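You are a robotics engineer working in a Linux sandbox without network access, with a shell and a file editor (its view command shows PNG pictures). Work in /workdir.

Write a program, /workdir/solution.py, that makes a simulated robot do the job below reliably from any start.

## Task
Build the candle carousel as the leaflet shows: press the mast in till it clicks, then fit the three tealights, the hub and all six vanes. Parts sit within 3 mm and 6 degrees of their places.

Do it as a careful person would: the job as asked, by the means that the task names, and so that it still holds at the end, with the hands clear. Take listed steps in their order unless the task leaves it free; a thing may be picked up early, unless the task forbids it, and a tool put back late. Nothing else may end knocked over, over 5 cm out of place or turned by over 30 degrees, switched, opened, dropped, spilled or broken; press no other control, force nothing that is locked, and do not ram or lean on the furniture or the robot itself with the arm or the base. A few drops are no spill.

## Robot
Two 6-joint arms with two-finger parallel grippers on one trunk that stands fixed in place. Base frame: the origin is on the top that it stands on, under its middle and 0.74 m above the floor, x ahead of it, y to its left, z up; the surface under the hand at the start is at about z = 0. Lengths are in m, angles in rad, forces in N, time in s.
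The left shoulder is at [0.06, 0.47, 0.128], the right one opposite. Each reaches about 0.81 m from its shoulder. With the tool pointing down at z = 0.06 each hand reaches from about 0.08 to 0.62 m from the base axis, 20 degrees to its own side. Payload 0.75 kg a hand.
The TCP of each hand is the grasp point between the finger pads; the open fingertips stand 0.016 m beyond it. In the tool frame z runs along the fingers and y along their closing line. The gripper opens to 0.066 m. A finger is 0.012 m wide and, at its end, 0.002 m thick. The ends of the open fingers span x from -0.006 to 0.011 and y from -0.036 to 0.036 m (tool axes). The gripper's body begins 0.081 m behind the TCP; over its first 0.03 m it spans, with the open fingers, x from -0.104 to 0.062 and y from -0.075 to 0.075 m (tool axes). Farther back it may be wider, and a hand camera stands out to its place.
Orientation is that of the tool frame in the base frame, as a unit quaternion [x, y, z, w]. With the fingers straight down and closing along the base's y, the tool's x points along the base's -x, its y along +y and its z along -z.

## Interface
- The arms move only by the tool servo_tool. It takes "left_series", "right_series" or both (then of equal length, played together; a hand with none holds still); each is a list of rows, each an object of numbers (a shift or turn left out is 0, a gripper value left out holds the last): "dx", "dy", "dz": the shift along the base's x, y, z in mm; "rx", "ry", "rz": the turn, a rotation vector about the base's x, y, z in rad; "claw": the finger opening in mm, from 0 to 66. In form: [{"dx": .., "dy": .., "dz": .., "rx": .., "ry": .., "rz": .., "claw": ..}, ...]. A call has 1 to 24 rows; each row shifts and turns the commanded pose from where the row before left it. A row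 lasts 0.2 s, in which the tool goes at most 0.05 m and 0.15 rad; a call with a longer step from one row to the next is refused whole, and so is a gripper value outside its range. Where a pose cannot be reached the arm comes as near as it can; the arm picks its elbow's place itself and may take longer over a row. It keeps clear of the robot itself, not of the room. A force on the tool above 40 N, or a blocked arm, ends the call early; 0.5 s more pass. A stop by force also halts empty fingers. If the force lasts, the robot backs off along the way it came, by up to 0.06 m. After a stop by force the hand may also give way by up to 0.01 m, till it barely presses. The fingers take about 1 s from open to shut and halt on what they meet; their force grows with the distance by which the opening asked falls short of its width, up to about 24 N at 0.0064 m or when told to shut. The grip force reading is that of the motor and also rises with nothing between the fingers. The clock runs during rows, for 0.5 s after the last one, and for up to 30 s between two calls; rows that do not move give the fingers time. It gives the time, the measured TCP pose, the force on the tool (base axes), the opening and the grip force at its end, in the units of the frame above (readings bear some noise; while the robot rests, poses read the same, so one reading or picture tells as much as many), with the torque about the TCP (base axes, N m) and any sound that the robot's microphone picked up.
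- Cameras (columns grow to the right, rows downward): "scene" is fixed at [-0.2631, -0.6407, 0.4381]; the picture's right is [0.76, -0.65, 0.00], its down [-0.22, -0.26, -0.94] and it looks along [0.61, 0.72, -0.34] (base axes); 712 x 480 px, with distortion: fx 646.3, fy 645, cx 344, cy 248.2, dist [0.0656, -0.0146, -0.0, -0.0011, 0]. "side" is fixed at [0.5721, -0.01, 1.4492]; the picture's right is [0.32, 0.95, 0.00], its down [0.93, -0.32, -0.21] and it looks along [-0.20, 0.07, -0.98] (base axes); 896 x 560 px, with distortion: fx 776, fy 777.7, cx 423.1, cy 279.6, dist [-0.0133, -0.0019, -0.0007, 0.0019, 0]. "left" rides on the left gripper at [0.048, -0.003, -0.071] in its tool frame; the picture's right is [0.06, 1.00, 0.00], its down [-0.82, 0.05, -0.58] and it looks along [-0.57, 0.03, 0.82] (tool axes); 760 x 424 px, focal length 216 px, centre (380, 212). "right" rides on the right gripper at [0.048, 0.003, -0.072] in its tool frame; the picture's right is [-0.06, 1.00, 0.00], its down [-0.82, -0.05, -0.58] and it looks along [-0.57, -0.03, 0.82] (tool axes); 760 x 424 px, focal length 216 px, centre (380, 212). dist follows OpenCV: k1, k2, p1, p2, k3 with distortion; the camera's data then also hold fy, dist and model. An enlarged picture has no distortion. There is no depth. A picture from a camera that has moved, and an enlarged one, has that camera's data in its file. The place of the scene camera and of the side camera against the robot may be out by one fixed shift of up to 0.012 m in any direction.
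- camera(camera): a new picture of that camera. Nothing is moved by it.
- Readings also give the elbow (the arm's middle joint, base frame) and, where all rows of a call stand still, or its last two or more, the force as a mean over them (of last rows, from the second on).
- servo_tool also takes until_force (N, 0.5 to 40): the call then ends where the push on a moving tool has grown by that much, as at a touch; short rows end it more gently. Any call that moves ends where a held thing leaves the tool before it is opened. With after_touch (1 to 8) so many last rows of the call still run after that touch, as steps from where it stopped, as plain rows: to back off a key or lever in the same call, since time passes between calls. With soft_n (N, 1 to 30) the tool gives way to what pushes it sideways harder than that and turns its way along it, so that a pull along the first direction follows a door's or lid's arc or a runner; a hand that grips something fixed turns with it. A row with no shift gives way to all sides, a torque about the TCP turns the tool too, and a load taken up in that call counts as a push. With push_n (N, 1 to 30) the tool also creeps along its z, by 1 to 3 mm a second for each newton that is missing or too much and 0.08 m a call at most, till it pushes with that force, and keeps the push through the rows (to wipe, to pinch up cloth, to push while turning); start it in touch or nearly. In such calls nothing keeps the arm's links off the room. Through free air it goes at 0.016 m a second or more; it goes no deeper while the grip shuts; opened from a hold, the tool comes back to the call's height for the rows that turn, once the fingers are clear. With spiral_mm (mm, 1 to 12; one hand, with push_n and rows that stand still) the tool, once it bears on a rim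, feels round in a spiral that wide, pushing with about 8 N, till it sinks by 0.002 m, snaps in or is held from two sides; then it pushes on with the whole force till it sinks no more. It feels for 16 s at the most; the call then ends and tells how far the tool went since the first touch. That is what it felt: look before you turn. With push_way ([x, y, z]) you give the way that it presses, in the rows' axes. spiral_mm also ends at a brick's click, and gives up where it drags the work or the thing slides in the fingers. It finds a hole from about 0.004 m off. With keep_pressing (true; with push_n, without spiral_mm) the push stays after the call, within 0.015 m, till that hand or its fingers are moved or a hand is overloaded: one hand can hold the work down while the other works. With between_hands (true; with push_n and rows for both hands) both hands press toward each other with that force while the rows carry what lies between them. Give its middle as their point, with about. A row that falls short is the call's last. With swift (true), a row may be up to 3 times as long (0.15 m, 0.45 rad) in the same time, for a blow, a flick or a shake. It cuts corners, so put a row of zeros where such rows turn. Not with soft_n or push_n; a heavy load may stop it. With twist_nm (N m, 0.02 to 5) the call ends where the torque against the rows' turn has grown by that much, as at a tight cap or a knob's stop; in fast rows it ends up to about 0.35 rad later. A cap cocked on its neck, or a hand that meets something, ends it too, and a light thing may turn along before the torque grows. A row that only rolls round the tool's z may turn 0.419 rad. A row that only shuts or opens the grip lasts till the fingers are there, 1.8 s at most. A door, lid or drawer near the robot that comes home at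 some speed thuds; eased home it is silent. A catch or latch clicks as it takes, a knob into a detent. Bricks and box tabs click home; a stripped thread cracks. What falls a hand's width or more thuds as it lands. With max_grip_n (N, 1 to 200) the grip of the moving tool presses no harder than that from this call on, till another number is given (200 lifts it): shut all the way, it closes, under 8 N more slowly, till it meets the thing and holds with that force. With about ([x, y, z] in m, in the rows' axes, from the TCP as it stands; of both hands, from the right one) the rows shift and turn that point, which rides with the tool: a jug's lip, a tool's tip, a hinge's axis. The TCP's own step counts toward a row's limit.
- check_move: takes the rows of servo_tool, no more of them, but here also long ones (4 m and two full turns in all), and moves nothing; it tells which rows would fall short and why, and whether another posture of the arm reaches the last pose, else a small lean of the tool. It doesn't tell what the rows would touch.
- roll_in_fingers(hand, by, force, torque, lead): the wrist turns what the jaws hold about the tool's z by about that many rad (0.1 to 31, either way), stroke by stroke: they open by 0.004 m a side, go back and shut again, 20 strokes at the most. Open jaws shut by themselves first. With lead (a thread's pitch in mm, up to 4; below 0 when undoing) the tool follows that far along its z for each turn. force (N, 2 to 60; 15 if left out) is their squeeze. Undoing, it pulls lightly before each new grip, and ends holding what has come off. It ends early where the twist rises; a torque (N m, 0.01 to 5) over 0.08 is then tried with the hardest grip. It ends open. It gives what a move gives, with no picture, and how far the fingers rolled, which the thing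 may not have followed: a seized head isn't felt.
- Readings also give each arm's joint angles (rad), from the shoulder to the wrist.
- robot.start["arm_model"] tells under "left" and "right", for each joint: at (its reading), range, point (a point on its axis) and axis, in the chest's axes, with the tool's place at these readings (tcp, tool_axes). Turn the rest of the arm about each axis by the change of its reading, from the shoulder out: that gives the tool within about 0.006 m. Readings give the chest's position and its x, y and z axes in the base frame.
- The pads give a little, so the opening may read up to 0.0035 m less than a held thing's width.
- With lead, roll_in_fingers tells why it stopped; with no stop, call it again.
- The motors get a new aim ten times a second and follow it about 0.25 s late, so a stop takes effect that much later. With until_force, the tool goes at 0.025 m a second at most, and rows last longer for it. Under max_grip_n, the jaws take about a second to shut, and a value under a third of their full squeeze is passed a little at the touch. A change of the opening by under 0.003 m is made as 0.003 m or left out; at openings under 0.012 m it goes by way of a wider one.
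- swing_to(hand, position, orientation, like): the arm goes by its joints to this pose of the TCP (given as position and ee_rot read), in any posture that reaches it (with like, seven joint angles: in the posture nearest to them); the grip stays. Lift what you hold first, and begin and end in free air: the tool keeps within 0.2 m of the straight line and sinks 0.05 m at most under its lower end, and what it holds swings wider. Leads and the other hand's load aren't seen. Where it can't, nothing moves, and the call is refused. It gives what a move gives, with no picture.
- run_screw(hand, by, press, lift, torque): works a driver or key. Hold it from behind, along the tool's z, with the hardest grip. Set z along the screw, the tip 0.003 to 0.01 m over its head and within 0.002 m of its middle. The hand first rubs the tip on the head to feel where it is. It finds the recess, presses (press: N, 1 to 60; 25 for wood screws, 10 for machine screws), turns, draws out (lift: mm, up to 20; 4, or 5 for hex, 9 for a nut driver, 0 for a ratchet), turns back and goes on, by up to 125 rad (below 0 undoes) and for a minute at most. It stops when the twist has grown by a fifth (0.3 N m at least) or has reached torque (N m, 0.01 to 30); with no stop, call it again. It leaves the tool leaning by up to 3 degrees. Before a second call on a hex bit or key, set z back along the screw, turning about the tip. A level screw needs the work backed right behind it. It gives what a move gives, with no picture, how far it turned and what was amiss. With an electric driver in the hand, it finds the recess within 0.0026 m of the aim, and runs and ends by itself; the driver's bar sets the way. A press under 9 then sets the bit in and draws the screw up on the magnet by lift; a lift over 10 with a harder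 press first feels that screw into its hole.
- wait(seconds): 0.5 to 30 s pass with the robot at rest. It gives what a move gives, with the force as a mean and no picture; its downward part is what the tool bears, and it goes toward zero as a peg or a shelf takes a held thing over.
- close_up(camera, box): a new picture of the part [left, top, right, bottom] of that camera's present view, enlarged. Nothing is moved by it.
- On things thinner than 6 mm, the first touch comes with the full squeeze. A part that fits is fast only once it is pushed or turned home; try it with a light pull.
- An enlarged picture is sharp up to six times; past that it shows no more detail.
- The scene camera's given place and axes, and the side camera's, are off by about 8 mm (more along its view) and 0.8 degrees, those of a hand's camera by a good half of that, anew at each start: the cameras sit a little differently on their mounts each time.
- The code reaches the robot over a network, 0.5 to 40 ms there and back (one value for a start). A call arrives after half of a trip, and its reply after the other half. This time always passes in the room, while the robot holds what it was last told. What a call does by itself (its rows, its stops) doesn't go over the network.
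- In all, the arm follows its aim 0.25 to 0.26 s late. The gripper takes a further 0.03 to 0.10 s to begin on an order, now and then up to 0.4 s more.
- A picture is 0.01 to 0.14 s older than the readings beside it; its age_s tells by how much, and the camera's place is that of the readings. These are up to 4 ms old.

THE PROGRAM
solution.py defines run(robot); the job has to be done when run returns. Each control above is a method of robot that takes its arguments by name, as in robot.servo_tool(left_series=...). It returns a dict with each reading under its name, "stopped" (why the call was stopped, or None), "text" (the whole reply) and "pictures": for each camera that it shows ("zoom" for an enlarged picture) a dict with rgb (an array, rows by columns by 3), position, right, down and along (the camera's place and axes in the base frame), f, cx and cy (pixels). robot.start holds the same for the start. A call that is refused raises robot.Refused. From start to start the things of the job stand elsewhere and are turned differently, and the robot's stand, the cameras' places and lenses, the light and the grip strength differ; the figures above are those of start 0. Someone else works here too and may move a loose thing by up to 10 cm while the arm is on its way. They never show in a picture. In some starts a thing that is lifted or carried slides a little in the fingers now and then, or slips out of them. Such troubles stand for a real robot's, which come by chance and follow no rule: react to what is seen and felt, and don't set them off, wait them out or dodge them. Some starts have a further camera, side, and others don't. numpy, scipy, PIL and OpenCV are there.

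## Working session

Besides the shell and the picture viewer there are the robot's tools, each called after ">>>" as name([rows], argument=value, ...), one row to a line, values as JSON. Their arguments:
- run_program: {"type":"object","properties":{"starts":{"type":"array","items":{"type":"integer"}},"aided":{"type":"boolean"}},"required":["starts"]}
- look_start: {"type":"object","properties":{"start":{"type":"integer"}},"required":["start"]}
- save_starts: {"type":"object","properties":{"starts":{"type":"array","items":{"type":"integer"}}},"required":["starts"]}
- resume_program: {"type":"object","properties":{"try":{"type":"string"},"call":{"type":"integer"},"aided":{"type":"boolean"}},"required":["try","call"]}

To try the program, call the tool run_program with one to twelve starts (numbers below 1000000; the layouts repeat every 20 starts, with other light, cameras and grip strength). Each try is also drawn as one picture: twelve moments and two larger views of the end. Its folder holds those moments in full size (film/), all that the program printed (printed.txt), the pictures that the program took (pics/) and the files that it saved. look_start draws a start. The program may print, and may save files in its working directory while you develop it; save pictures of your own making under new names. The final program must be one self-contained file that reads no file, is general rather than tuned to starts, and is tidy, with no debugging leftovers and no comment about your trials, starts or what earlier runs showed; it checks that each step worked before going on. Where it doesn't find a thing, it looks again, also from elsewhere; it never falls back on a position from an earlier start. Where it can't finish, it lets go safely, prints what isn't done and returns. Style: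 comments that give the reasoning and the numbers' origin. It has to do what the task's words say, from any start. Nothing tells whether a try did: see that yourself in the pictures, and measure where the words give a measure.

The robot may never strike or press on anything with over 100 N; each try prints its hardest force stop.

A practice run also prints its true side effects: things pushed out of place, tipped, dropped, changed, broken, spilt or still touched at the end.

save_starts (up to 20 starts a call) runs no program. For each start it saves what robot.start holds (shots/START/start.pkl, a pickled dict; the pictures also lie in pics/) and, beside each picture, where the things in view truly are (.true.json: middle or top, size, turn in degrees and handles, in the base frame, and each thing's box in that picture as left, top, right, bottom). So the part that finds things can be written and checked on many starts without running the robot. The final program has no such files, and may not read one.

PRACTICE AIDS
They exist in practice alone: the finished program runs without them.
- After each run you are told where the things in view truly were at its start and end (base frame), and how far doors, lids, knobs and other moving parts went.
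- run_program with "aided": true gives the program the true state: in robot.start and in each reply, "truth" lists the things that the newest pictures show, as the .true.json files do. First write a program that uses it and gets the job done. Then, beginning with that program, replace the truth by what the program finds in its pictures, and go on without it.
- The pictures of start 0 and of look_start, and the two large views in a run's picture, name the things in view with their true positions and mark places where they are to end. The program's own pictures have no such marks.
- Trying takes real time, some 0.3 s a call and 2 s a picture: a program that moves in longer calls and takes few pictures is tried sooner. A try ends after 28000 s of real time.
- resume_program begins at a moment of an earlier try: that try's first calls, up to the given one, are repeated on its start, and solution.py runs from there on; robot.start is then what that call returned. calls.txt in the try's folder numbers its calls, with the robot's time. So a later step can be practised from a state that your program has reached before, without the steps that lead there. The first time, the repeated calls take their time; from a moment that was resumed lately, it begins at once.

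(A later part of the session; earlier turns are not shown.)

```bash
cd /workdir; ls; ls dev src runs v | head -150
```

```text
dev
pics
runs
shots
solution.py
src
start0
v
dev:
__pycache__
dv.py
k0.py
k1.py
ld.py
pm.py
sheet.py
t1.py
t2.py
t3.py
t4.py
t5.py
t6.py
t7.py
t8.py
wd.py

runs:
002_start4
003_start4
004_start4
005_start14
005_start3
005_start6
006_start3

src:
a_geom.py
c_vision.py

v:
P.pkl
P2.pkl
P3.pkl
a.png
b.png
loc.pkl
p.pkl
p4.pkl
p4b.pkl
s.png
scene0.png
scene1.png
side0.png
side1.png
```

```bash
cd /workdir; cat src/a_geom.py
```

```text
import itertools
import math

import cv2
import numpy as np
from scipy.spatial import ConvexHull

cv2.setNumThreads(1)
MM = 1e-3
DEG = math.pi / 180
X, Y, Z = np.eye(3)


# --------------------------------------------------------------------------
# Rigid motions (4x4 matrices; a_b maps coordinates of frame b into frame a)
# --------------------------------------------------------------------------

def rot(vector):
    return cv2.Rodrigues(np.asarray(vector, float))[0]


def rot_vector(R):
    axis = np.array([R[2, 1] - R[1, 2], R[0, 2] - R[2, 0], R[1, 0] - R[0, 1]]) / 2
    sine, cosine = np.linalg.norm(axis), (np.trace(R) - 1) / 2
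    if cosine < -0.999:
        return cv2.Rodrigues(np.ascontiguousarray(R))[0].ravel()
    return axis * (math.atan2(sine, cosine) / sine) if sine > 1e-9 else axis


def frame(R=None, p=(0, 0, 0)):
    M = np.eye(4)
    if R is not None:
        M[:3, :3] = R
    M[:3, 3] = p
    return M


def shift(x=0.0, y=0.0, z=0.0):
    return frame(None, (x, y, z))


def turn(axis, angle):
    return frame(rot(np.asarray(axis) * angle))


def inverse(M):
    return frame(M[:3, :3].T, -M[:3, :3].T @ M[:3, 3])


def apply(M, points):
    return np.asarray(points) @ M[:3, :3].T + M[:3, 3]


def unit(v):
    return v / np.maximum(np.linalg.norm(v, axis=-1, keepdims=True), 1e-12)


def difference(A, B):
    """Shift and rotation vector, both in world axes, that take pose A to pose B."""
    return np.r_[B[:3, 3] - A[:3, 3], rot_vector(B[:3, :3] @ A[:3, :3].T)]


def moved(M, step):
    """The inverse of difference(): M shifted, and turned about its own origin."""
    return frame(rot(step[3:]) @ M[:3, :3], M[:3, 3] + step[:3])


def apart(A, B):
    d = difference(A, B)
    return np.linalg.norm(d[:3]), np.linalg.norm(d[3:])


def swing(a, b):
    """The smallest rotation that takes direction a to direction b."""
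    axis = np.cross(a, b)
    if np.linalg.norm(axis) < 1e-9 and np.dot(a, b) < 0:
        return rot(math.pi * unit(np.cross(a, [0.36, 0.48, 0.8])))
    return rot(unit(axis) * math.atan2(np.linalg.norm(axis), np.dot(a, b)))


def tilt(M):
    return math.acos(np.clip(M[2, 2], -1, 1))


def yaw(M):
    return math.atan2(M[1, 0], M[0, 0])


def level(M):
    return frame(swing(M[:3, 2], Z) @ M[:3, :3], M[:3, 3])


def orthonormal(M):
    u, _, vt = np.linalg.svd(M[:3, :3])
    return frame(u @ vt, M[:3, 3])


def stack_dot(a, b):
    return np.einsum("...i,...i->...", a, b)


# --------------------------------------------------------------------------
# Shapes: unions of convex solids. One model serves to fit pictures, to work
# out what hides what, and to check clearances.
# --------------------------------------------------------------------------

class Solid:
    """The convex hull of some points (in mm), with its face planes and edges."""

    def __init__(self, points, colour=None, outline=True):
        points = np.asarray(points, float) * MM
        hull = ConvexHull(points)
        self.colour = colour
        self.corners = points[hull.vertices]
        _, first = np.unique(np.round(hull.equations * [1, 1, 1, 100], 4) + 0.0, axis=0, return_index=True)
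        self.normals, self.offsets = hull.equations[first, :3], hull.equations[first, 3]
        self.centre = (self.corners.min(0) + self.corners.max(0)) / 2
        self.radius = np.linalg.norm(self.corners - self.centre, axis=1).max()
        self.triangles = points[hull.simplices]
        self.triangle_normals = hull.equations[:, :3]
        self.edges = []
        for face, others in enumerate(hull.neighbors if outline else ()):
            for k, other in enumerate(others):
                n1, n2 = hull.equations[face, :3], hull.equations[other, :3]
                if other > face and n1 @ n2 < 0.9995:
                    a, b = points[np.delete(hull.simplices[face], k)]
                    # Only folds sharper than 60 degrees show reliably as a step in shade.
                    self.edges.append((a, b, n1, n2, n1 @ n2 < 0.5, colour, None))


def ring(radius, sides=32):
    angles = np.arange(sides) * 2 * math.pi / sides
    return radius * np.c_[np.cos(angles), np.sin(angles)]


def rectangle(x0, x1, y0, y1):
    return np.array([[x0, y0], [x1, y0], [x1, y1], [x0, y1]], float)


def at_height(outline, z):
    return np.c_[outline, np.full(len(outline), float(z))]


def prism(outline, z0, z1):
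    return np.vstack([at_height(outline, z0), at_height(outline, z1)])


def box(x0, x1, y0, y1, z0, z1):
    return prism(rectangle(x0, x1, y0, y1), z0, z1)


def lathe(profile, sides=32):
    return np.vstack([at_height(ring(r, sides), z) for r, z in profile])


def turned(outline, angle):
    c, s = math.cos(angle), math.sin(angle)
    return np.asarray(outline) @ np.array([[c, s], [-s, c]])


def grown(outline, by):
    """A counter-clockwise outline with every side moved outward."""
    along = unit(np.roll(outline, -1, 0) - outline)
    out = np.c_[along[:, 1], -along[:, 0]]
    before = np.roll(out, 1, 0)
    return outline + by * (out + before) / np.maximum(1 + stack_dot(out, before), 0.3)[:, None]


def hole_edges(outline, top, chamfer, colour):
    """The edges of a chamfered hole in a level face (mm).

    The chamfer is lit like the face, so what shows is its lower edge, or its
    upper edge where the chamfer itself is turned away from the camera.
    """
    lower = at_height(outline, top - chamfer) * MM
    upper = at_height(grown(outline, chamfer), top) * MM
    edges = []
    for i in range(len(outline)):
        j = (i + 1) % len(outline)
        inward = np.cross(Z, unit(lower[j] - lower[i]))
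        slope = unit(inward + Z)
        edges.append((lower[i], lower[j], slope, inward, True, colour, top * MM))
        edges.append((upper[i], upper[j], Z, slope, False, colour, top * MM))
    return edges


class Shape:
    """A rigid thing, with points strewn along its edges and over its skin."""

    def __init__(self, solids, spacing, edges=(), round_about_z=False):
        self.solids = solids
        self.round_about_z = round_about_z
        self.corners = np.vstack([s.corners for s in solids])
        self.centre = (self.corners.min(0) + self.corners.max(0)) / 2
        self.radius = np.linalg.norm(self.corners - self.centre, axis=1).max()
        rows = []
        for a, b, n1, n2, fold, colour, face_z in [e for s in solids for e in s.edges] + list(edges):
            count = max(1, round(np.linalg.norm(b - a) / (spacing * MM)))
            along, out = unit(b - a), unit(n1 + n2)
            for t in (np.arange(count) + 0.5) / count:
                p = a + t * (b - a)
                probe = p + 0.3 * MM * out if face_z is None else np.r_[p[:2], face_z + 0.2 * MM]
                rows.append(np.r_[p, along, n1, n2, probe, fold, colour, face_z is not None])
        rows = np.array(rows).reshape(-1, 18)
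        rows = rows[self.distance(rows[:, 12:15]) > 0]
        self.points, self.along, self.normal1, self.normal2, self.probes = (rows[:, i:i + 3] for i in range(0, 15, 3))
        self.fold, self.colour, self.in_hole = rows[:, 15] > 0, rows[:, 16].astype(int), rows[:, 17] > 0

    def distance(self, points):
        """Signed distance of points from the shape; near corners it errs on the short side."""
        return np.min([(points @ s.normals.T + s.offsets).max(-1) for s in self.solids], axis=0)

    def skin(self, spacing):
        """Points about `spacing` mm apart all over the surface, with their normals and colours."""
        rng = np.random.default_rng(0)
        rows = []
        for s in self.solids:
            a, b, c = s.triangles.transpose(1, 0, 2)
            area = np.linalg.norm(np.cross(b - a, c - a), axis=1) / 2
            pick = rng.choice(len(area), int(8 * area.sum() / (spacing * MM) ** 2) + 8, p=area / area.sum())
            points = np.einsum("nk,nkj->nj", rng.dirichlet((1, 1, 1), len(pick)), s.triangles[pick])
            rows.append(np.c_[points, s.triangle_normals[pick], np.full(len(pick), s.colour or 0)])
        rows = np.vstack(rows)
        rows = rows[self.distance(rows[:, :3] + 0.1 * MM * rows[:, 3:6]) > 0]
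        cells = np.c_[np.floor(rows[:, :3] / (spacing * MM)), np.round(rows[:, 3:6] * 0.8)]
        rows = rows[np.unique(cells, axis=0, return_index=True)[1]]
        return rows[:, :3], rows[:, 3:6], rows[:, 6].astype(int)

    def hides(self, eye, points):
        """Which points are hidden from the eye (both in this shape's frame)."""
        hidden = np.zeros(len(points), bool)
        rays = points - eye
        square = np.maximum(stack_dot(rays, rays), 1e-12)
        for s in self.solids:
            to_centre = s.centre - eye
            t = np.clip(rays @ to_centre / square, 0, 1)
            miss = t * t * square - 2 * t * (rays @ to_centre) + to_centre @ to_centre
            near = np.flatnonzero((miss < s.radius ** 2) & ~hidden)
            if len(near):
                slope = rays[near] @ s.normals.T
                slope[np.abs(slope) < 1e-12] = 1e-12
                t = -(s.normals @ eye + s.offsets) / slope
                enter = np.where(slope < 0, t, 0).max(1)
                leave = np.where(slope > 0, t, 1).min(1)
                hidden[near] = np.maximum(enter, 0) < np.minimum(leave, 1)
        return hidden
```

```bash
cd /workdir; cat src/c_vision.py
```

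```text
# --------------------------------------------------------------------------
# Pictures: colours, and fitting shapes to the edges that a picture shows
# --------------------------------------------------------------------------

def ramp(value, low, high):
    return np.clip((value - low) / (high - low), 0, 1)


def chroma(rgb):
    """log(R/G) and log(B/G), which hardly change with brightness; +8 tames the grain in shadows."""
    logs = np.log(rgb + np.float32(8))
    return logs[..., 0] - logs[..., 1], logs[..., 2] - logs[..., 1]


def likeness(colour, rgb, cast):
    """How much pixels look like a material, from 0 to 1.

    In chroma() the board lies at (-0.33, 0), petals near (0.42, 0.15), wood
    near (0.27, -0.38), brass near (0.23, -0.9) and wax near (1.2, 0.27).
    """
    a, b = chroma(rgb)
    a, b = a - cast[0], b - cast[1]
    bright = np.maximum(np.maximum(rgb[..., 0], rgb[..., 1]), rgb[..., 2])
    if colour == TEAL:
        return ramp(-a, 0.10, 0.20) * ramp(-np.abs(b), -0.3, -0.2) * ramp(bright, 20, 35)
    if colour == PINK:
        return ramp(a, 0.05, 0.16) * ramp(b - 0.12 * a, 0.0, 0.045) * ramp(-a, -0.9, -0.7) * ramp(bright, 25, 45)
    if colour == WOOD:
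        return ramp(-b, 0.13, 0.24) * ramp(a, -0.03, 0.08) * ramp(bright, 25, 45)
    if colour == BRASS:
        return ramp(-b, 0.4, 0.6)
    if colour == RED:
        return ramp(a, 0.55, 0.85) * ramp(b, -0.2, -0.05)
    grey = ramp(-np.hypot(a, b), -0.24, -0.14)
    if colour == BLACK:
        return ramp(-np.hypot(a, b), -0.35, -0.22) * ramp(-bright, -105, -75) * ramp(a, -0.2, -0.1)
    return grey * ramp(bright, 50, 90) if colour == WHITE else grey


def colour_cast(rgb):
    """The camera's colour cast, from how the board departs from its usual colour."""
    pixels = rgb[::3, ::3].reshape(-1, 3).astype(np.float32)
    a, b = chroma(pixels)
    teal = (a < -0.17) & (np.abs(b) < 0.25) & (pixels[:, 1] > 60)
    return (np.median(a[teal]) + 0.33, np.median(b[teal])) if teal.sum() > 300 else None


class Thing:
    def __init__(self, name, shape, pose):
        self.name, self.shape, self.pose = name, shape, pose


class View:
    """A picture, with the pose of its camera (x right, y down, z along the view)."""

    def __init__(self, picture, pose, cast):
        self.rgb = np.ascontiguousarray(picture["rgb"], np.uint8)
        self.f, self.middle = float(picture["f"]), np.array([picture["cx"], picture["cy"]], float) - 0.5
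        self.size = np.array(self.rgb.shape[1::-1])
        self.pose, self.cast = pose, cast
        self.blockers = []      # the robot's own parts, where they stood when this was taken
        self.masks = {}
        self._smooth = None

    @property
    def smooth(self):
        if self._smooth is None:
            self._smooth = cv2.GaussianBlur(self.rgb, (0, 0), 0.6)
        return self._smooth

    def project(self, points):
        local = (np.asarray(points) - self.pose[:3, 3]) @ self.pose[:3, :3]
        depth = local[..., 2]
        return self.f * local[..., :2] / np.maximum(depth, 1e-4)[..., None] + self.middle, depth

    def inside(self, pixels, depth, margin=2):
        return (depth > 0.01) & np.all((pixels > margin) & (pixels < self.size - 1 - margin), axis=-1)

    def rays(self, pixels):
        flat = (np.asarray(pixels, float) - self.middle) / self.f
        return unit(np.concatenate([flat, np.ones(flat.shape[:-1] + (1,))], -1) @ self.pose[:3, :3].T)

    def on_plane(self, pixels, z):
        rays = self.rays(pixels)
        return self.pose[:3, 3] + rays * ((z - self.pose[2, 3]) / np.minimum(rays[..., 2], -1e-3))[..., None]

    def mask(self, colour):
        if colour not in self.masks:
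            like = likeness(colour, self.smooth.astype(np.float32), self.cast)
            self.masks[colour] = (like * 255).astype(np.uint8)
        return self.masks[colour]

    def sample(self, pixels):
        grid = np.asarray(pixels, np.float32)
        return cv2.remap(self.smooth, grid[..., 0], grid[..., 1], cv2.INTER_LINEAR,
                         borderMode=cv2.BORDER_REPLICATE).astype(np.float32)

    def unhidden(self, points, things):
        """Which world points no thing hides."""
        eye = self.pose[:3, 3]
        seen = np.ones(len(points), bool)
        if not len(points):
            return seen
        # Stop a little short, or what a thing rests on would hide the edges that touch it.
        points = points + 1.5 * MM * unit(eye - points)
        rays = points - eye
        square = stack_dot(rays, rays)
        for thing in list(things) + self.blockers:
            centre = apply(thing.pose, thing.shape.centre) - eye
            t = np.clip(rays @ centre / square, 0, 1)
            near = seen & (t * t * square - 2 * t * (rays @ centre) + centre @ centre < thing.shape.radius ** 2)
            if near.any():
                back = inverse(thing.pose)
                seen[near] = ~thing.shape.hides(apply(back, eye), apply(back, points[near]))
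        return seen

    def forget(self):
        """Free the memory that can be worked out again."""
        self.masks, self._smooth = {}, None


def visible_edges(view, thing, others, limit=450):
    """Edge points of a thing that should show: world points, pixels, outward picture normals, ..."""
    shape, R = thing.shape, thing.pose[:3, :3]
    to_eye = unit(apply(inverse(thing.pose), view.pose[:3, 3]) - shape.points)
    face1, face2 = stack_dot(to_eye, shape.normal1), stack_dot(to_eye, shape.normal2)
    outline = face1 * face2 < 0
    # A fold counts only where both faces show some width.
    index = np.flatnonzero(outline | (shape.fold & (np.minimum(face1, face2) > 0.2)))
    points = apply(thing.pose, shape.points[index])
    pixels, depth = view.project(points)
    keep = view.inside(pixels, depth)
    keep[keep] = view.unhidden(apply(thing.pose, shape.probes[index[keep]]), [thing] + list(others))
    keep = np.flatnonzero(keep)
    if len(keep) > limit:
        keep = keep[np.linspace(0, len(keep) - 1, limit).astype(int)]
    index, points, pixels, depth = index[keep], points[keep], pixels[keep], depth[keep]
    along = view.project(points + 0.1 * MM * shape.along[index] @ R.T)[0] - pixels
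    normals = unit(np.c_[along[:, 1], -along[:, 0]])
    out = view.project(points + 0.1 * MM * (shape.normal1[index] + shape.normal2[index]) @ R.T)[0] - pixels
    normals *= np.where(stack_dot(normals, out) < 0, -1, 1)[:, None]
    return points, pixels, normals, depth, index, outline[index]


def match_edges(view, thing, others, reach):
    """Look across every visible model edge, up to `reach` (m), for the real one."""
    points, pixels, normals, depth, index, outline = visible_edges(view, thing, others)
    if len(points) < 3:
        return None
    shape = thing.shape
    span = np.clip(reach * view.f / depth, 2.0, 60.0)
    steps = np.arange(-int(span.max()) - 4, int(span.max()) + 5)
    across = pixels[:, None] + steps[None, :, None] * normals[:, None]
    sideways = np.c_[-normals[:, 1], normals[:, 0]][:, None]
    rgb = (view.sample(across - sideways) + view.sample(across) + view.sample(across + sideways)) / 3
    step = np.linalg.norm(rgb[:, 2:] - rgb[:, :-2], axis=2) / 2
    like = np.empty(rgb.shape[:2], np.float32)
    colours = shape.colour[index]
    for colour in np.unique(colours):
        like[colours == colour] = likeness(colour, rgb[colours == colour], view.cast)
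    # Columns from here on stand for steps[3:-3].
    before, here, after = step[:, 1:-3], step[:, 2:-2], step[:, 3:-1]
    inner, outer = (like[:, :-6] + like[:, 1:-5]) / 2, (like[:, 5:-1] + like[:, 6:]) / 2
    brightness = rgb.sum(2)
    darker = brightness[:, 5:-1] < brightness[:, 1:-5]
    plausible = np.where(outline[:, None], (0.04 + inner) * (1.25 - outer), 0.3 * inner * outer)
    plausible = np.where(shape.in_hole[index, None], inner * darker, plausible)
    # The fingers' own outline is no edge of anything behind them.
    if BLACK not in colours:
        black = likeness(BLACK, rgb, view.cast) * ramp(-brightness, -170, -120)
        plausible *= np.where(shape.in_hole[index, None], 1, 1 - 0.9 * black[:, 6:])
    strength = here / (here + 5) * plausible * (here >= before) * (here > after) * (here > 1.5)
    offsets = steps[3:-3]
    nearness = np.exp(-(offsets / span[:, None]) ** 2) * (np.abs(offsets) <= span[:, None])
    rows, best = np.arange(len(points)), np.argmax(strength * nearness, axis=1)
    b, h, a = before[rows, best], here[rows, best], after[rows, best]
    offset = offsets[best] + np.clip((a - b) / (2 * np.maximum(2 * h - a - b, 1e-3)), -0.5, 0.5)
    weight = np.clip(strength[rows, best] * 1.5, 0, 1) * (nearness[rows, best] > 0)
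    return dict(view=view, thing=thing, local=shape.points[index], normals=normals, weight=weight, span=span,
                goal=stack_dot(normals, pixels) + offset, outline=outline, colours=colours, depth=depth)


def edge_rows(match, pivot):
    """Misfit (px) of matched edges, and its change with a small motion of the thing about a pivot."""
    view, normals = match["view"], match["normals"]
    points = apply(match["thing"].pose, match["local"])
    pixels, depth = view.project(points)
    flat = (pixels - view.middle) / view.f
    slope = np.c_[normals, -stack_dot(normals, flat)] @ view.pose[:3, :3].T * (view.f / depth)[:, None]
    return match["goal"] - stack_dot(normals, pixels), np.c_[slope, np.cross(points - pivot, slope)]


class Fit:
    """The outcome of a fit: the share of edge points found, how many should show, and the certainty."""

    def __init__(self, share=0.0, count=0, information=None, matches=()):
        self.share, self.count, self.matches = share, count, matches
        self.information = np.zeros((6, 6)) if information is None else information

    def doubt(self):
        """Standard deviation of the place (m) and the turn (rad), in their worst directions."""
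        spread = np.linalg.inv(self.information + np.diag([1e2] * 3 + [1.0] * 3))
        return tuple(math.sqrt(np.linalg.eigvalsh(spread[s, s])[-1]) for s in (slice(0, 3), slice(3, 6)))


def prior(place, angle):
    """Information matrix of a belief with these standard deviations (one number, or one per axis)."""
    return np.diag(1 / np.r_[np.broadcast_to(place, 3), np.broadcast_to(angle, 3)] ** 2)


def fit_edges(pairs, movers, scene, reaches, belief, expected=None):
    """Move `movers` (things, or views) as one body till the (view, thing) pairs agree.

    `reaches` are the search widths (mm) of the rounds. `belief` is the
    information that the first mover has the `expected` pose (or its present one).
    """
    lead = movers[0]
    expected = lead.pose.copy() if expected is None else expected
    sign = -1 if isinstance(lead, View) else 1
    matches, information = [], np.zeros((6, 6))
    for reach in reaches:
        matches = [match_edges(view, thing, [t for t in scene if t is not thing], reach * MM) for view, thing in pairs]
        matches = [m for m in matches if m]
        if not matches:
            return Fit()
        for narrowing in (1.0, 0.7, 0.5):
            information, pull = np.zeros((6, 6)), np.zeros(6)
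            for m in matches:
                misfit, jacobian = edge_rows(m, lead.pose[:3, 3])
                width = np.maximum(m["span"] * narrowing, 1.3)
                # An edge is good to about a third of a pixel and 0.15 mm of model, and
                # neighbouring points err alike, so that about six of them count as one.
                variance = 6 * (0.35 ** 2 + (0.15 * MM * m["view"].f / m["depth"]) ** 2)
                weight = m["weight"] * np.clip(1 - (misfit / width) ** 2, 0, 1) ** 2 / variance
                information += jacobian.T @ (jacobian * weight[:, None])
                pull += sign * jacobian.T @ (weight * misfit)
            step = np.linalg.solve(information + belief, pull + belief @ difference(lead.pose, expected))
            pivot = lead.pose[:3, 3]
            motion = frame(rot(step[3:]), pivot + step[:3]) @ shift(*-pivot)
            for mover in movers:
                mover.pose = motion @ mover.pose
    found = count = 0
    for m in matches:
        tolerance = np.maximum(1.0, 0.45 * MM * m["view"].f / m["depth"])
        m["good"] = (np.abs(edge_rows(m, lead.pose[:3, 3])[0]) < tolerance) & (m["weight"] > 0.1)
        found, count = found + m["good"][m["outline"]].sum(), count + m["outline"].sum()
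    return Fit(found / max(count, 1), count, information, matches)
```

```bash
cd /workdir; cat dev/k0.py dev/k1.py dev/wd.py dev/dv.py dev/ld.py dev/sheet.py; cat solution.py
```

```text
"""first-cut kinematics + motion helpers for experiments"""
import numpy as np, pickle, time
from scipy.spatial.transform import Rotation as Rot
def rv(v): return Rot.from_rotvec(v).as_matrix()
def lg(R): return Rot.from_matrix(R).as_rotvec()
def T(R=np.eye(3),p=(0,0,0)):
    M=np.eye(4);M[:3,:3]=R;M[:3,3]=p;return M
def inv(M): return T(M[:3,:3].T,-M[:3,:3].T@M[:3,3])
def Rx(a): return rv([a,0,0])
def Ry(a): return rv([0,a,0])
def Rz(a): return rv([0,0,a])
DOWN=np.diag([-1.,1,-1])
J=[0,1,3,4,5,6]
class Kin:
    def __init__(s,start,h):
        m=start['arm_model'][h]
        s.at=np.array(m['at'])[J]; s.rng=np.array(m['range'])[J]
        s.pt=np.array(m['point'])[J]+[0,0,0.128]; s.ax=np.array(m['axis'])[J]; s.ax/=np.linalg.norm(s.ax,axis=1)[:,None]
        s.M=T(Rot.from_matrix(np.array(m['tool_axes']).T).as_matrix(),np.array(m['tcp'])+[0,0,0.128])
    def fk(s,q,jac=False):
        A=np.eye(4);ax=[];pt=[]
        for i in range(6):
            ax.append(A[:3,:3]@s.ax[i]);pt.append(A[:3,:3]@s.pt[i]+A[:3,3])
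            R=rv(s.ax[i]*(q[i]-s.at[i]));A=A@T(R,s.pt[i]-R@s.pt[i])
        M=A@s.M
        if jac:
            ax=np.array(ax);pt=np.array(pt)
            return M,np.vstack([np.cross(ax,M[:3,3]-pt).T,ax.T])
        return M
    def ik(s,M,q):
        q=np.array(q,float)
        for _ in range(50):
            F,Jm=s.fk(q,True)
            e=np.r_[M[:3,3]-F[:3,3],lg(M[:3,:3]@F[:3,:3].T)]
            if np.abs(e).max()<1e-7:break
            d=np.linalg.solve(Jm.T@Jm+1e-6*np.eye(6),Jm.T@e)
            q+=d*min(1,0.3/np.abs(d).max())
        return q
def pose(r,h): return T(Rot.from_quat(r[h+'_ee_rot']).as_matrix(),r[h+'_position'])
def joints(r,h): return np.array(r[h+'_joint angles'])[J]
class Bot:
    def __init__(s,robot):
        s.robot=robot;s.r=robot.start
        s.cmd={h:pose(s.r,h) for h in('left','right')}
        s.kin={h:Kin(robot.start,h) for h in('left','right')}
        s.log=[];s.pics=[]
    def rows(s,h,M,claw=None,step=.04,rstep=.12,n=None):
        C=s.cmd[h];d=M[:3,3]-C[:3,3];w=lg(M[:3,:3]@C[:3,:3].T)
        n=n or max(1,int(np.ceil(max(np.linalg.norm(d)/step,np.linalg.norm(w)/rstep))))
        row=dict(zip(('dx','dy','dz','rx','ry','rz'),map(float,np.r_[d*1000,w]/n)))
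        if claw is not None: row['claw']=claw
        return [row]*n
    def go(s,h,M,claw=None,still=0,step=.04,rstep=.12,n=None,**kw):
        rows=s.rows(h,M,claw,step,rstep,n)+[{'dx':0.}]*still
        for i in range(0,len(rows),24):
            s.r=s.robot.servo_tool(**{h+'_series':rows[i:i+24]},**kw)
            if s.r['stopped']: print('STOP',s.r['stopped'])
        s.cmd[h]=M.copy()
        s.log.append((h,M.copy(),{k:v for k,v in s.r.items() if k not in('pictures',)}))
        return s.r
    def pic(s,cam,box=None,tag=''):
        r=s.robot.camera(camera=cam) if box is None else s.robot.close_up(camera=cam,box=[int(b) for b in box])
        p=dict(list(r['pictures'].values())[0]);p['cam']=cam;p['tag']=tag;p['read']={k:v for k,v in s.r.items() if k!='pictures'};p['box']=box
        s.pics.append(p);return p
    def save(s):
        pickle.dump({'log':s.log,'pics':s.pics,'start':{k:v for k,v in s.robot.start.items() if k!='pictures'}},open('data.pkl','wb'))
def zoombox(p,X,rad,W=760,H=424):
    d=np.array(X)-p['position'];z=d@p['along']
    u=p['cx']+p['f']*(d@p['right'])/z;v=p['cy']+p['f']*(d@p['down'])/z
    hh=min(H/2,max(H/12,p['f']*rad/z));hw=hh*W/H
    u=np.clip(u,hw,W-hw);v=np.clip(v,hh,H-hh)
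    return [u-hw,v-hh,u+hw,v+hh]
"""experiment helpers: analytic kinematics + joint-space moves"""
from k0 import *
SG={'left':-1,'right':1};SH={'left':np.array([.06,.47,.128]),'right':np.array([.06,-.47,.128])}
L1=np.hypot(.06,.3);A1=np.arctan2(.06,.3);L2=.3;L3=.1997
LO=np.array([-3.054,-1.815,.035,-3.054,-1.832,-3.054]);HI=np.array([3.054,1.221,3.106,3.054,2.199,3.054])
def jq(r,h):
    s=SG[h];return joints(r,h)*[s,1,1,s,1,s]
def fk(h,q,frames=False):
    R0=Rz(q[0]);R1=R0@Ry(q[1]);e=SH[h]+R1@[.06,0,.3];R2=R1@Ry(q[2]);w=e+R2@[0,0,L2]
    R3=R2@Rz(q[3]);R4=R3@Ry(q[4]);R=R4@Rz(q[5]);M=T(R,w+R[:,2]*L3)
    if frames: return M,np.array([SH[h],SH[h],e,w,w,w]),np.array([R0[:,2],R0[:,1],R0[:,1],R2[:,2],R3[:,1],R[:,2]])
    return M
def ik(h,M,flip=1):
    w=M[:3,3]-M[:3,2]*L3-SH[h];az=np.arctan2(w[1],w[0]);r=np.hypot(w[0],w[1]);d=np.linalg.norm(w)
    c=(d*d-L1**2-L2**2)/(2*L1*L2)
    if abs(c)>1:return None
    b=np.arccos(c);u=np.arctan2(r,w[2])-np.arctan2(L2*np.sin(b),L1+L2*c)
    q1=u-A1;q2=b+A1
    W=(Rz(az)@Ry(q1+q2)).T@M[:3,:3]
    q=np.array([az,q1,q2,np.arctan2(flip*W[1,2],flip*W[0,2]),flip*np.arccos(np.clip(W[2,2],-1,1)),np.arctan2(flip*W[2,1],-flip*W[2,0])])
    return q
def ok(q,m=.08): return q is not None and np.all(q>LO+m) and np.all(q<HI-m)
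class Bot2(Bot):
    def __init__(s,robot):
        super().__init__(robot);s.q={h:ik(h,s.cmd[h]) for h in SG}
    def path(s,h,q,step=.045,rstep=.135):
        q0=s.q[h];n=1
        while True:
            P=[fk(h,q0+(q-q0)*k/n) for k in range(n+1)]
            D=[np.r_[B[:3,3]-A[:3,3],lg(B[:3,:3]@A[:3,:3].T)] for A,B in zip(P,P[1:])]
            if max(np.linalg.norm(d[:3]) for d in D)<step and max(np.linalg.norm(d[3:]) for d in D)<rstep and np.abs(q-q0).max()/n<.3:return P,D
            n+=1
    def goq(s,h,q,claw=None,still=0,**kw):
        P,D=s.path(h,q,*((.13,.4) if kw.get('swift') else ()))
        rows=[dict(zip(('dx','dy','dz','rx','ry','rz'),map(float,np.r_[d[:3]*1000,d[3:]]))) for d in D]+[{'dx':0.} for _ in range(still)]
        if claw is not None:
            for r in rows:r['claw']=claw
        for i in range(0,len(rows),24):
            s.r=s.robot.servo_tool(**{h+'_series':rows[i:i+24]},**kw)
            odd=[(k,v) for k,v in s.r.items() if not k.startswith(('left_','right_','chest','text','clock','pictures','truth','left joints','right joints')) and v]
            if odd:print('ODD',odd)
        s.q[h]=np.array(q);s.cmd[h]=fk(h,q)
        s.log.append((h,s.cmd[h].copy(),{k:v for k,v in s.r.items() if k not in('pictures',)}))
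        return s.r
    def gom(s,h,M,flip=1,**kw):
        q=ik(h,M,flip);assert ok(q,.02),q
        return s.goq(h,q,**kw)
GB=np.array([[x,y,z] for x in(-.11,-.03,.065) for y in(-.08,0,.08) for z in(-.081,-.15)]+[[0,y,z] for y in(-.04,0,.04) for z in(.016,-.04)])
def safe(h,q,bx,by):
    M,pt,_=fk(h,q,True);P=np.vstack([GB@M[:3,:3].T+M[:3,3],pt[3:4],(pt[2]+pt[3])[None]/2])
    if P[:,2].min()<.075:return False
    if np.any((np.hypot(P[:,0]-bx-.07,P[:,1]-by-.15)<.09)&(P[:,2]<.21)):return False
    if np.any((P[:,0]>bx+.13+np.minimum(P[:,2],.27)*.55)&(P[:,2]<.31)) or P[:,0].max()>bx+.3:return False
    if np.any((np.hypot(P[:,0],P[:,1])<.13)) or np.any(P[:,1]*SG[h]>.2):return False
    return True
import threading, os, sys, time, signal, faulthandler
class Timeout(BaseException): pass
def watchdog(sec):
    def h(*a): raise Timeout()
    try:
        signal.signal(signal.SIGALRM,h);signal.alarm(int(sec))
    except Exception as e: print('no alarm',e)
    def kill():
        time.sleep(sec+60);sys.stdout.flush();os._exit(3)
    threading.Thread(target=kill,daemon=True).start()
"""dev helpers: load src modules in one namespace, draw overlays"""
import sys,glob,pickle,time
sys.path.insert(0,'/workdir/dev')
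from ld import *
from sheet import sheet
def load(ns,names):
    for n in names:
        f=glob.glob(f'/workdir/src/{n}_*.py')[0];exec(compile(open(f).read(),f,'exec'),ns)
np.set_printoptions(precision=3,suppress=True,linewidth=180)
def campose(p):
    M=np.eye(4);M[:3,:3]=np.c_[p['right'],p['down'],p['along']];u,_,vt=np.linalg.svd(M[:3,:3]);M[:3,:3]=u@vt;M[:3,3]=p['position'];return M
def overlay(ns,view,things,scene=None,k=1,col=(255,255,0)):
    im=cv2.resize(view.rgb,None,fx=k,fy=k,interpolation=cv2.INTER_CUBIC) if k!=1 else view.rgb.copy()
    for t in things:
        P,px,n,d,i,o=ns['visible_edges'](view,t,[s for s in (scene or things) if s is not t],3000)
        for (u,v),oo in zip(px,o):
            cv2.circle(im,(int(((u+.5)*k-.5)*16),int(((v+.5)*k-.5)*16)),9,col if oo else (0,255,0),-1,cv2.LINE_AA,4)
    return im
def rectify(view,M,x0,x1,y0,y1,res):
    """plane z=0 of frame M, mm; picture right=+x, up=+y"""
    xs=np.arange(x0,x1,res);ys=np.arange(y1,y0,-res);G=np.stack(np.meshgrid(xs,ys),-1)*1e-3
    P=G@M[:3,:2].T+M[:3,3];px,d=view.project(P);px=px.astype(np.float32);px[d<0]=-9
    return cv2.remap(view.rgb,px[...,0],px[...,1],cv2.INTER_CUBIC)
def grid(im,x0,y1,res,step,lab=2):
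    im=im.copy();H,W=im.shape[:2];o=im.copy()
    for x in np.arange(np.ceil(x0/step)*step,x0+W*res,step):
        u=int(round((x-x0)/res));cv2.line(o,(u,0),(u,H),(0,0,255),1)
        if round(x/step)%lab==0:cv2.putText(im,f'{x:g}',(u+1,10),0,.36,(255,255,0),1);cv2.putText(o,f'{x:g}',(u+1,10),0,.36,(255,255,0),1)
    for y in np.arange(np.floor(y1/step)*step,y1-H*res,-step):
        v=int(round((y1-y)/res));cv2.line(o,(0,v),(W,v),(0,0,255),1)
        if round(y/step)%lab==0:cv2.putText(im,f'{y:g}',(1,v-1),0,.36,(255,255,0),1);cv2.putText(o,f'{y:g}',(1,v-1),0,.36,(255,255,0),1)
    return cv2.addWeighted(im,.7,o,.3,0)
import json,glob,cv2,numpy as np,re
def loadpic(f):
    j=json.load(open(f[:-4]+'.json'));j['rgb']=cv2.imread(f)[...,::-1].copy()
    for k in('position','right','down','along'):j[k]=np.array(j[k])
    j['file']=f;return j
import sys,pickle,cv2,numpy as np
def sheet(ims,out,cols=2,w=760,labels=None):
    L=[]
    for i,im in enumerate(ims):
        h=int(w*424/760);s=min(w/im.shape[1],h/im.shape[0])
        im=cv2.resize(im,None,fx=s,fy=s,interpolation=cv2.INTER_AREA) if abs(s-1)>1e-6 else im.copy()
        c=np.zeros((h,w,3),np.uint8);c[:im.shape[0],:im.shape[1]]=im[:h,:w]
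        if labels: cv2.putText(c,str(labels[i]),(5,18),0,.55,(255,255,0),1,cv2.LINE_AA)
        L.append(c)
    while len(L)%cols:L.append(L[0]*0)
    cv2.imwrite(out,np.vstack([np.hstack(L[i:i+cols]) for i in range(0,len(L),cols)])[...,::-1])
if __name__=='__main__':
    d=pickle.load(open(sys.argv[1],'rb'));tags=sys.argv[2].split(',')
    I=[i for i,p in enumerate(d['pics']) if p['tag'] in tags or str(i) in tags]
    sheet([d['pics'][i]['rgb'] for i in I],'/workdir/v/s.png',int(sys.argv[3]) if len(sys.argv)>3 else 2,int(sys.argv[4]) if len(sys.argv)>4 else 760,[f"{i} {d['pics'][i]['tag']}" for i in I])
import sys; sys.path.insert(0,'/workdir/dev')
from wd import *
from k1 import *
np.set_printoptions(precision=3,suppress=True,linewidth=170)
def run(robot):
    watchdog(420);b=Bot2(robot)
    try: main(robot,b)
    finally: b.save()
def main(robot,b):
    t0=time.time()
    park={h:ik(h,T(DOWN,[.28,-SG[h]*.42,.28])) for h in SG}
    for h in SG:
        b.gom(h,T(DOWN,b.cmd[h][:3,3]*[1,1,0]+[0,0,.27]));b.goq(h,park[h])
    # wrist self-collision map
    h='right';q0=np.array([.3,0,1.3,0,1.2,0]);b.goq(h,q0)
    def rows_to(qs):
        P=[fk(h,q) for q in qs]
        return [dict(zip(('dx','dy','dz','rx','ry','rz'),map(float,np.r_[(B[:3,3]-A[:3,3])*1000,lg(B[:3,:3]@A[:3,:3].T)]))) for A,B in zip(P,P[1:])]
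    for q6 in (0,.5,1,1.3,1.6,1.9,2.2,2.6,3):
        qs=[q0]+[np.r_[q0[:5],q6*k/3] for k in(1,2,3)]+[np.r_[q0[:4],p,q6] for p in np.arange(1.25,2.19,.05)]
        print(q6,robot.check_move(right_series=rows_to(qs))['text'][:130])
    b.goq(h,park[h])
    for h in('right','left'):
        s=-SG[h]
        for (x,y,z,yaw,tx,ty) in [(.3,.25,.2,0,0,0),(.33,.2,.21,80,0,0),(.3,.08,.22,60,25,0),(.25,.12,.2,0,0,-25),(.3,.25,.22,-80,0,10),(.32,.3,.15,-90,-15,0) ,(.27,.32,.14,-40,20,0),(.25,.1,.22,-40,30,-10)]:
            R=rv(np.radians([-s*tx,ty,0]))@Rz(np.radians(-s*yaw))@DOWN
            q=ik(h,T(R,[x,.03+s*y,z]))
            if not ok(q):print('skip',h,x,y);continue
            b.goq(h,q,still=2);b.pic(h,tag='cal')
        b.goq(h,park[h])
    tip=np.array([.26,-.08,.17])
    b.gom('right',T(DOWN,tip))
    R=Rx(np.radians(-72))@Rz(np.radians(-90))@DOWN
    b.gom('left',T(R,[.26,.09,.19]),still=2)
    def shot(tag):
        p=b.pic('left',tag=tag);M=pose(b.r,'right')
        b.pic('left',zoombox(p,M[:3,3]-M[:3,2]*.03,.06),tag=tag+'z')
        b.pic('right',tag='own')
    for yaw in(0,45,90,135,-45,-90):
        b.gom('right',T(Rz(np.radians(yaw))@DOWN,tip),still=2);shot('g')
    b.gom('right',T(Rz(np.radians(-90))@DOWN,tip),still=6,claw=10);shot('g')
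    b.gom('right',T(Rz(np.radians(0))@DOWN,tip),still=2);shot('g')
    b.gom('right',T(Rx(np.radians(45))@Rz(np.radians(90))@DOWN,tip+[0,0,.02]),still=6,claw=66);shot('g')
    b.gom('right',T(Rx(np.radians(45))@Rz(np.radians(30))@DOWN,tip+[0,0,.02]),still=2);shot('g')
    b.gom('right',T(Rx(np.radians(45))@Rz(np.radians(90))@DOWN,tip+[0,0,.02]),still=6,claw=0);shot('g')
    print(robot.check_move(right_series=[{'dy':10.}]*24)['text'],b.r['right_position'],b.r['left_position'])
    print(time.time()-t0)
```

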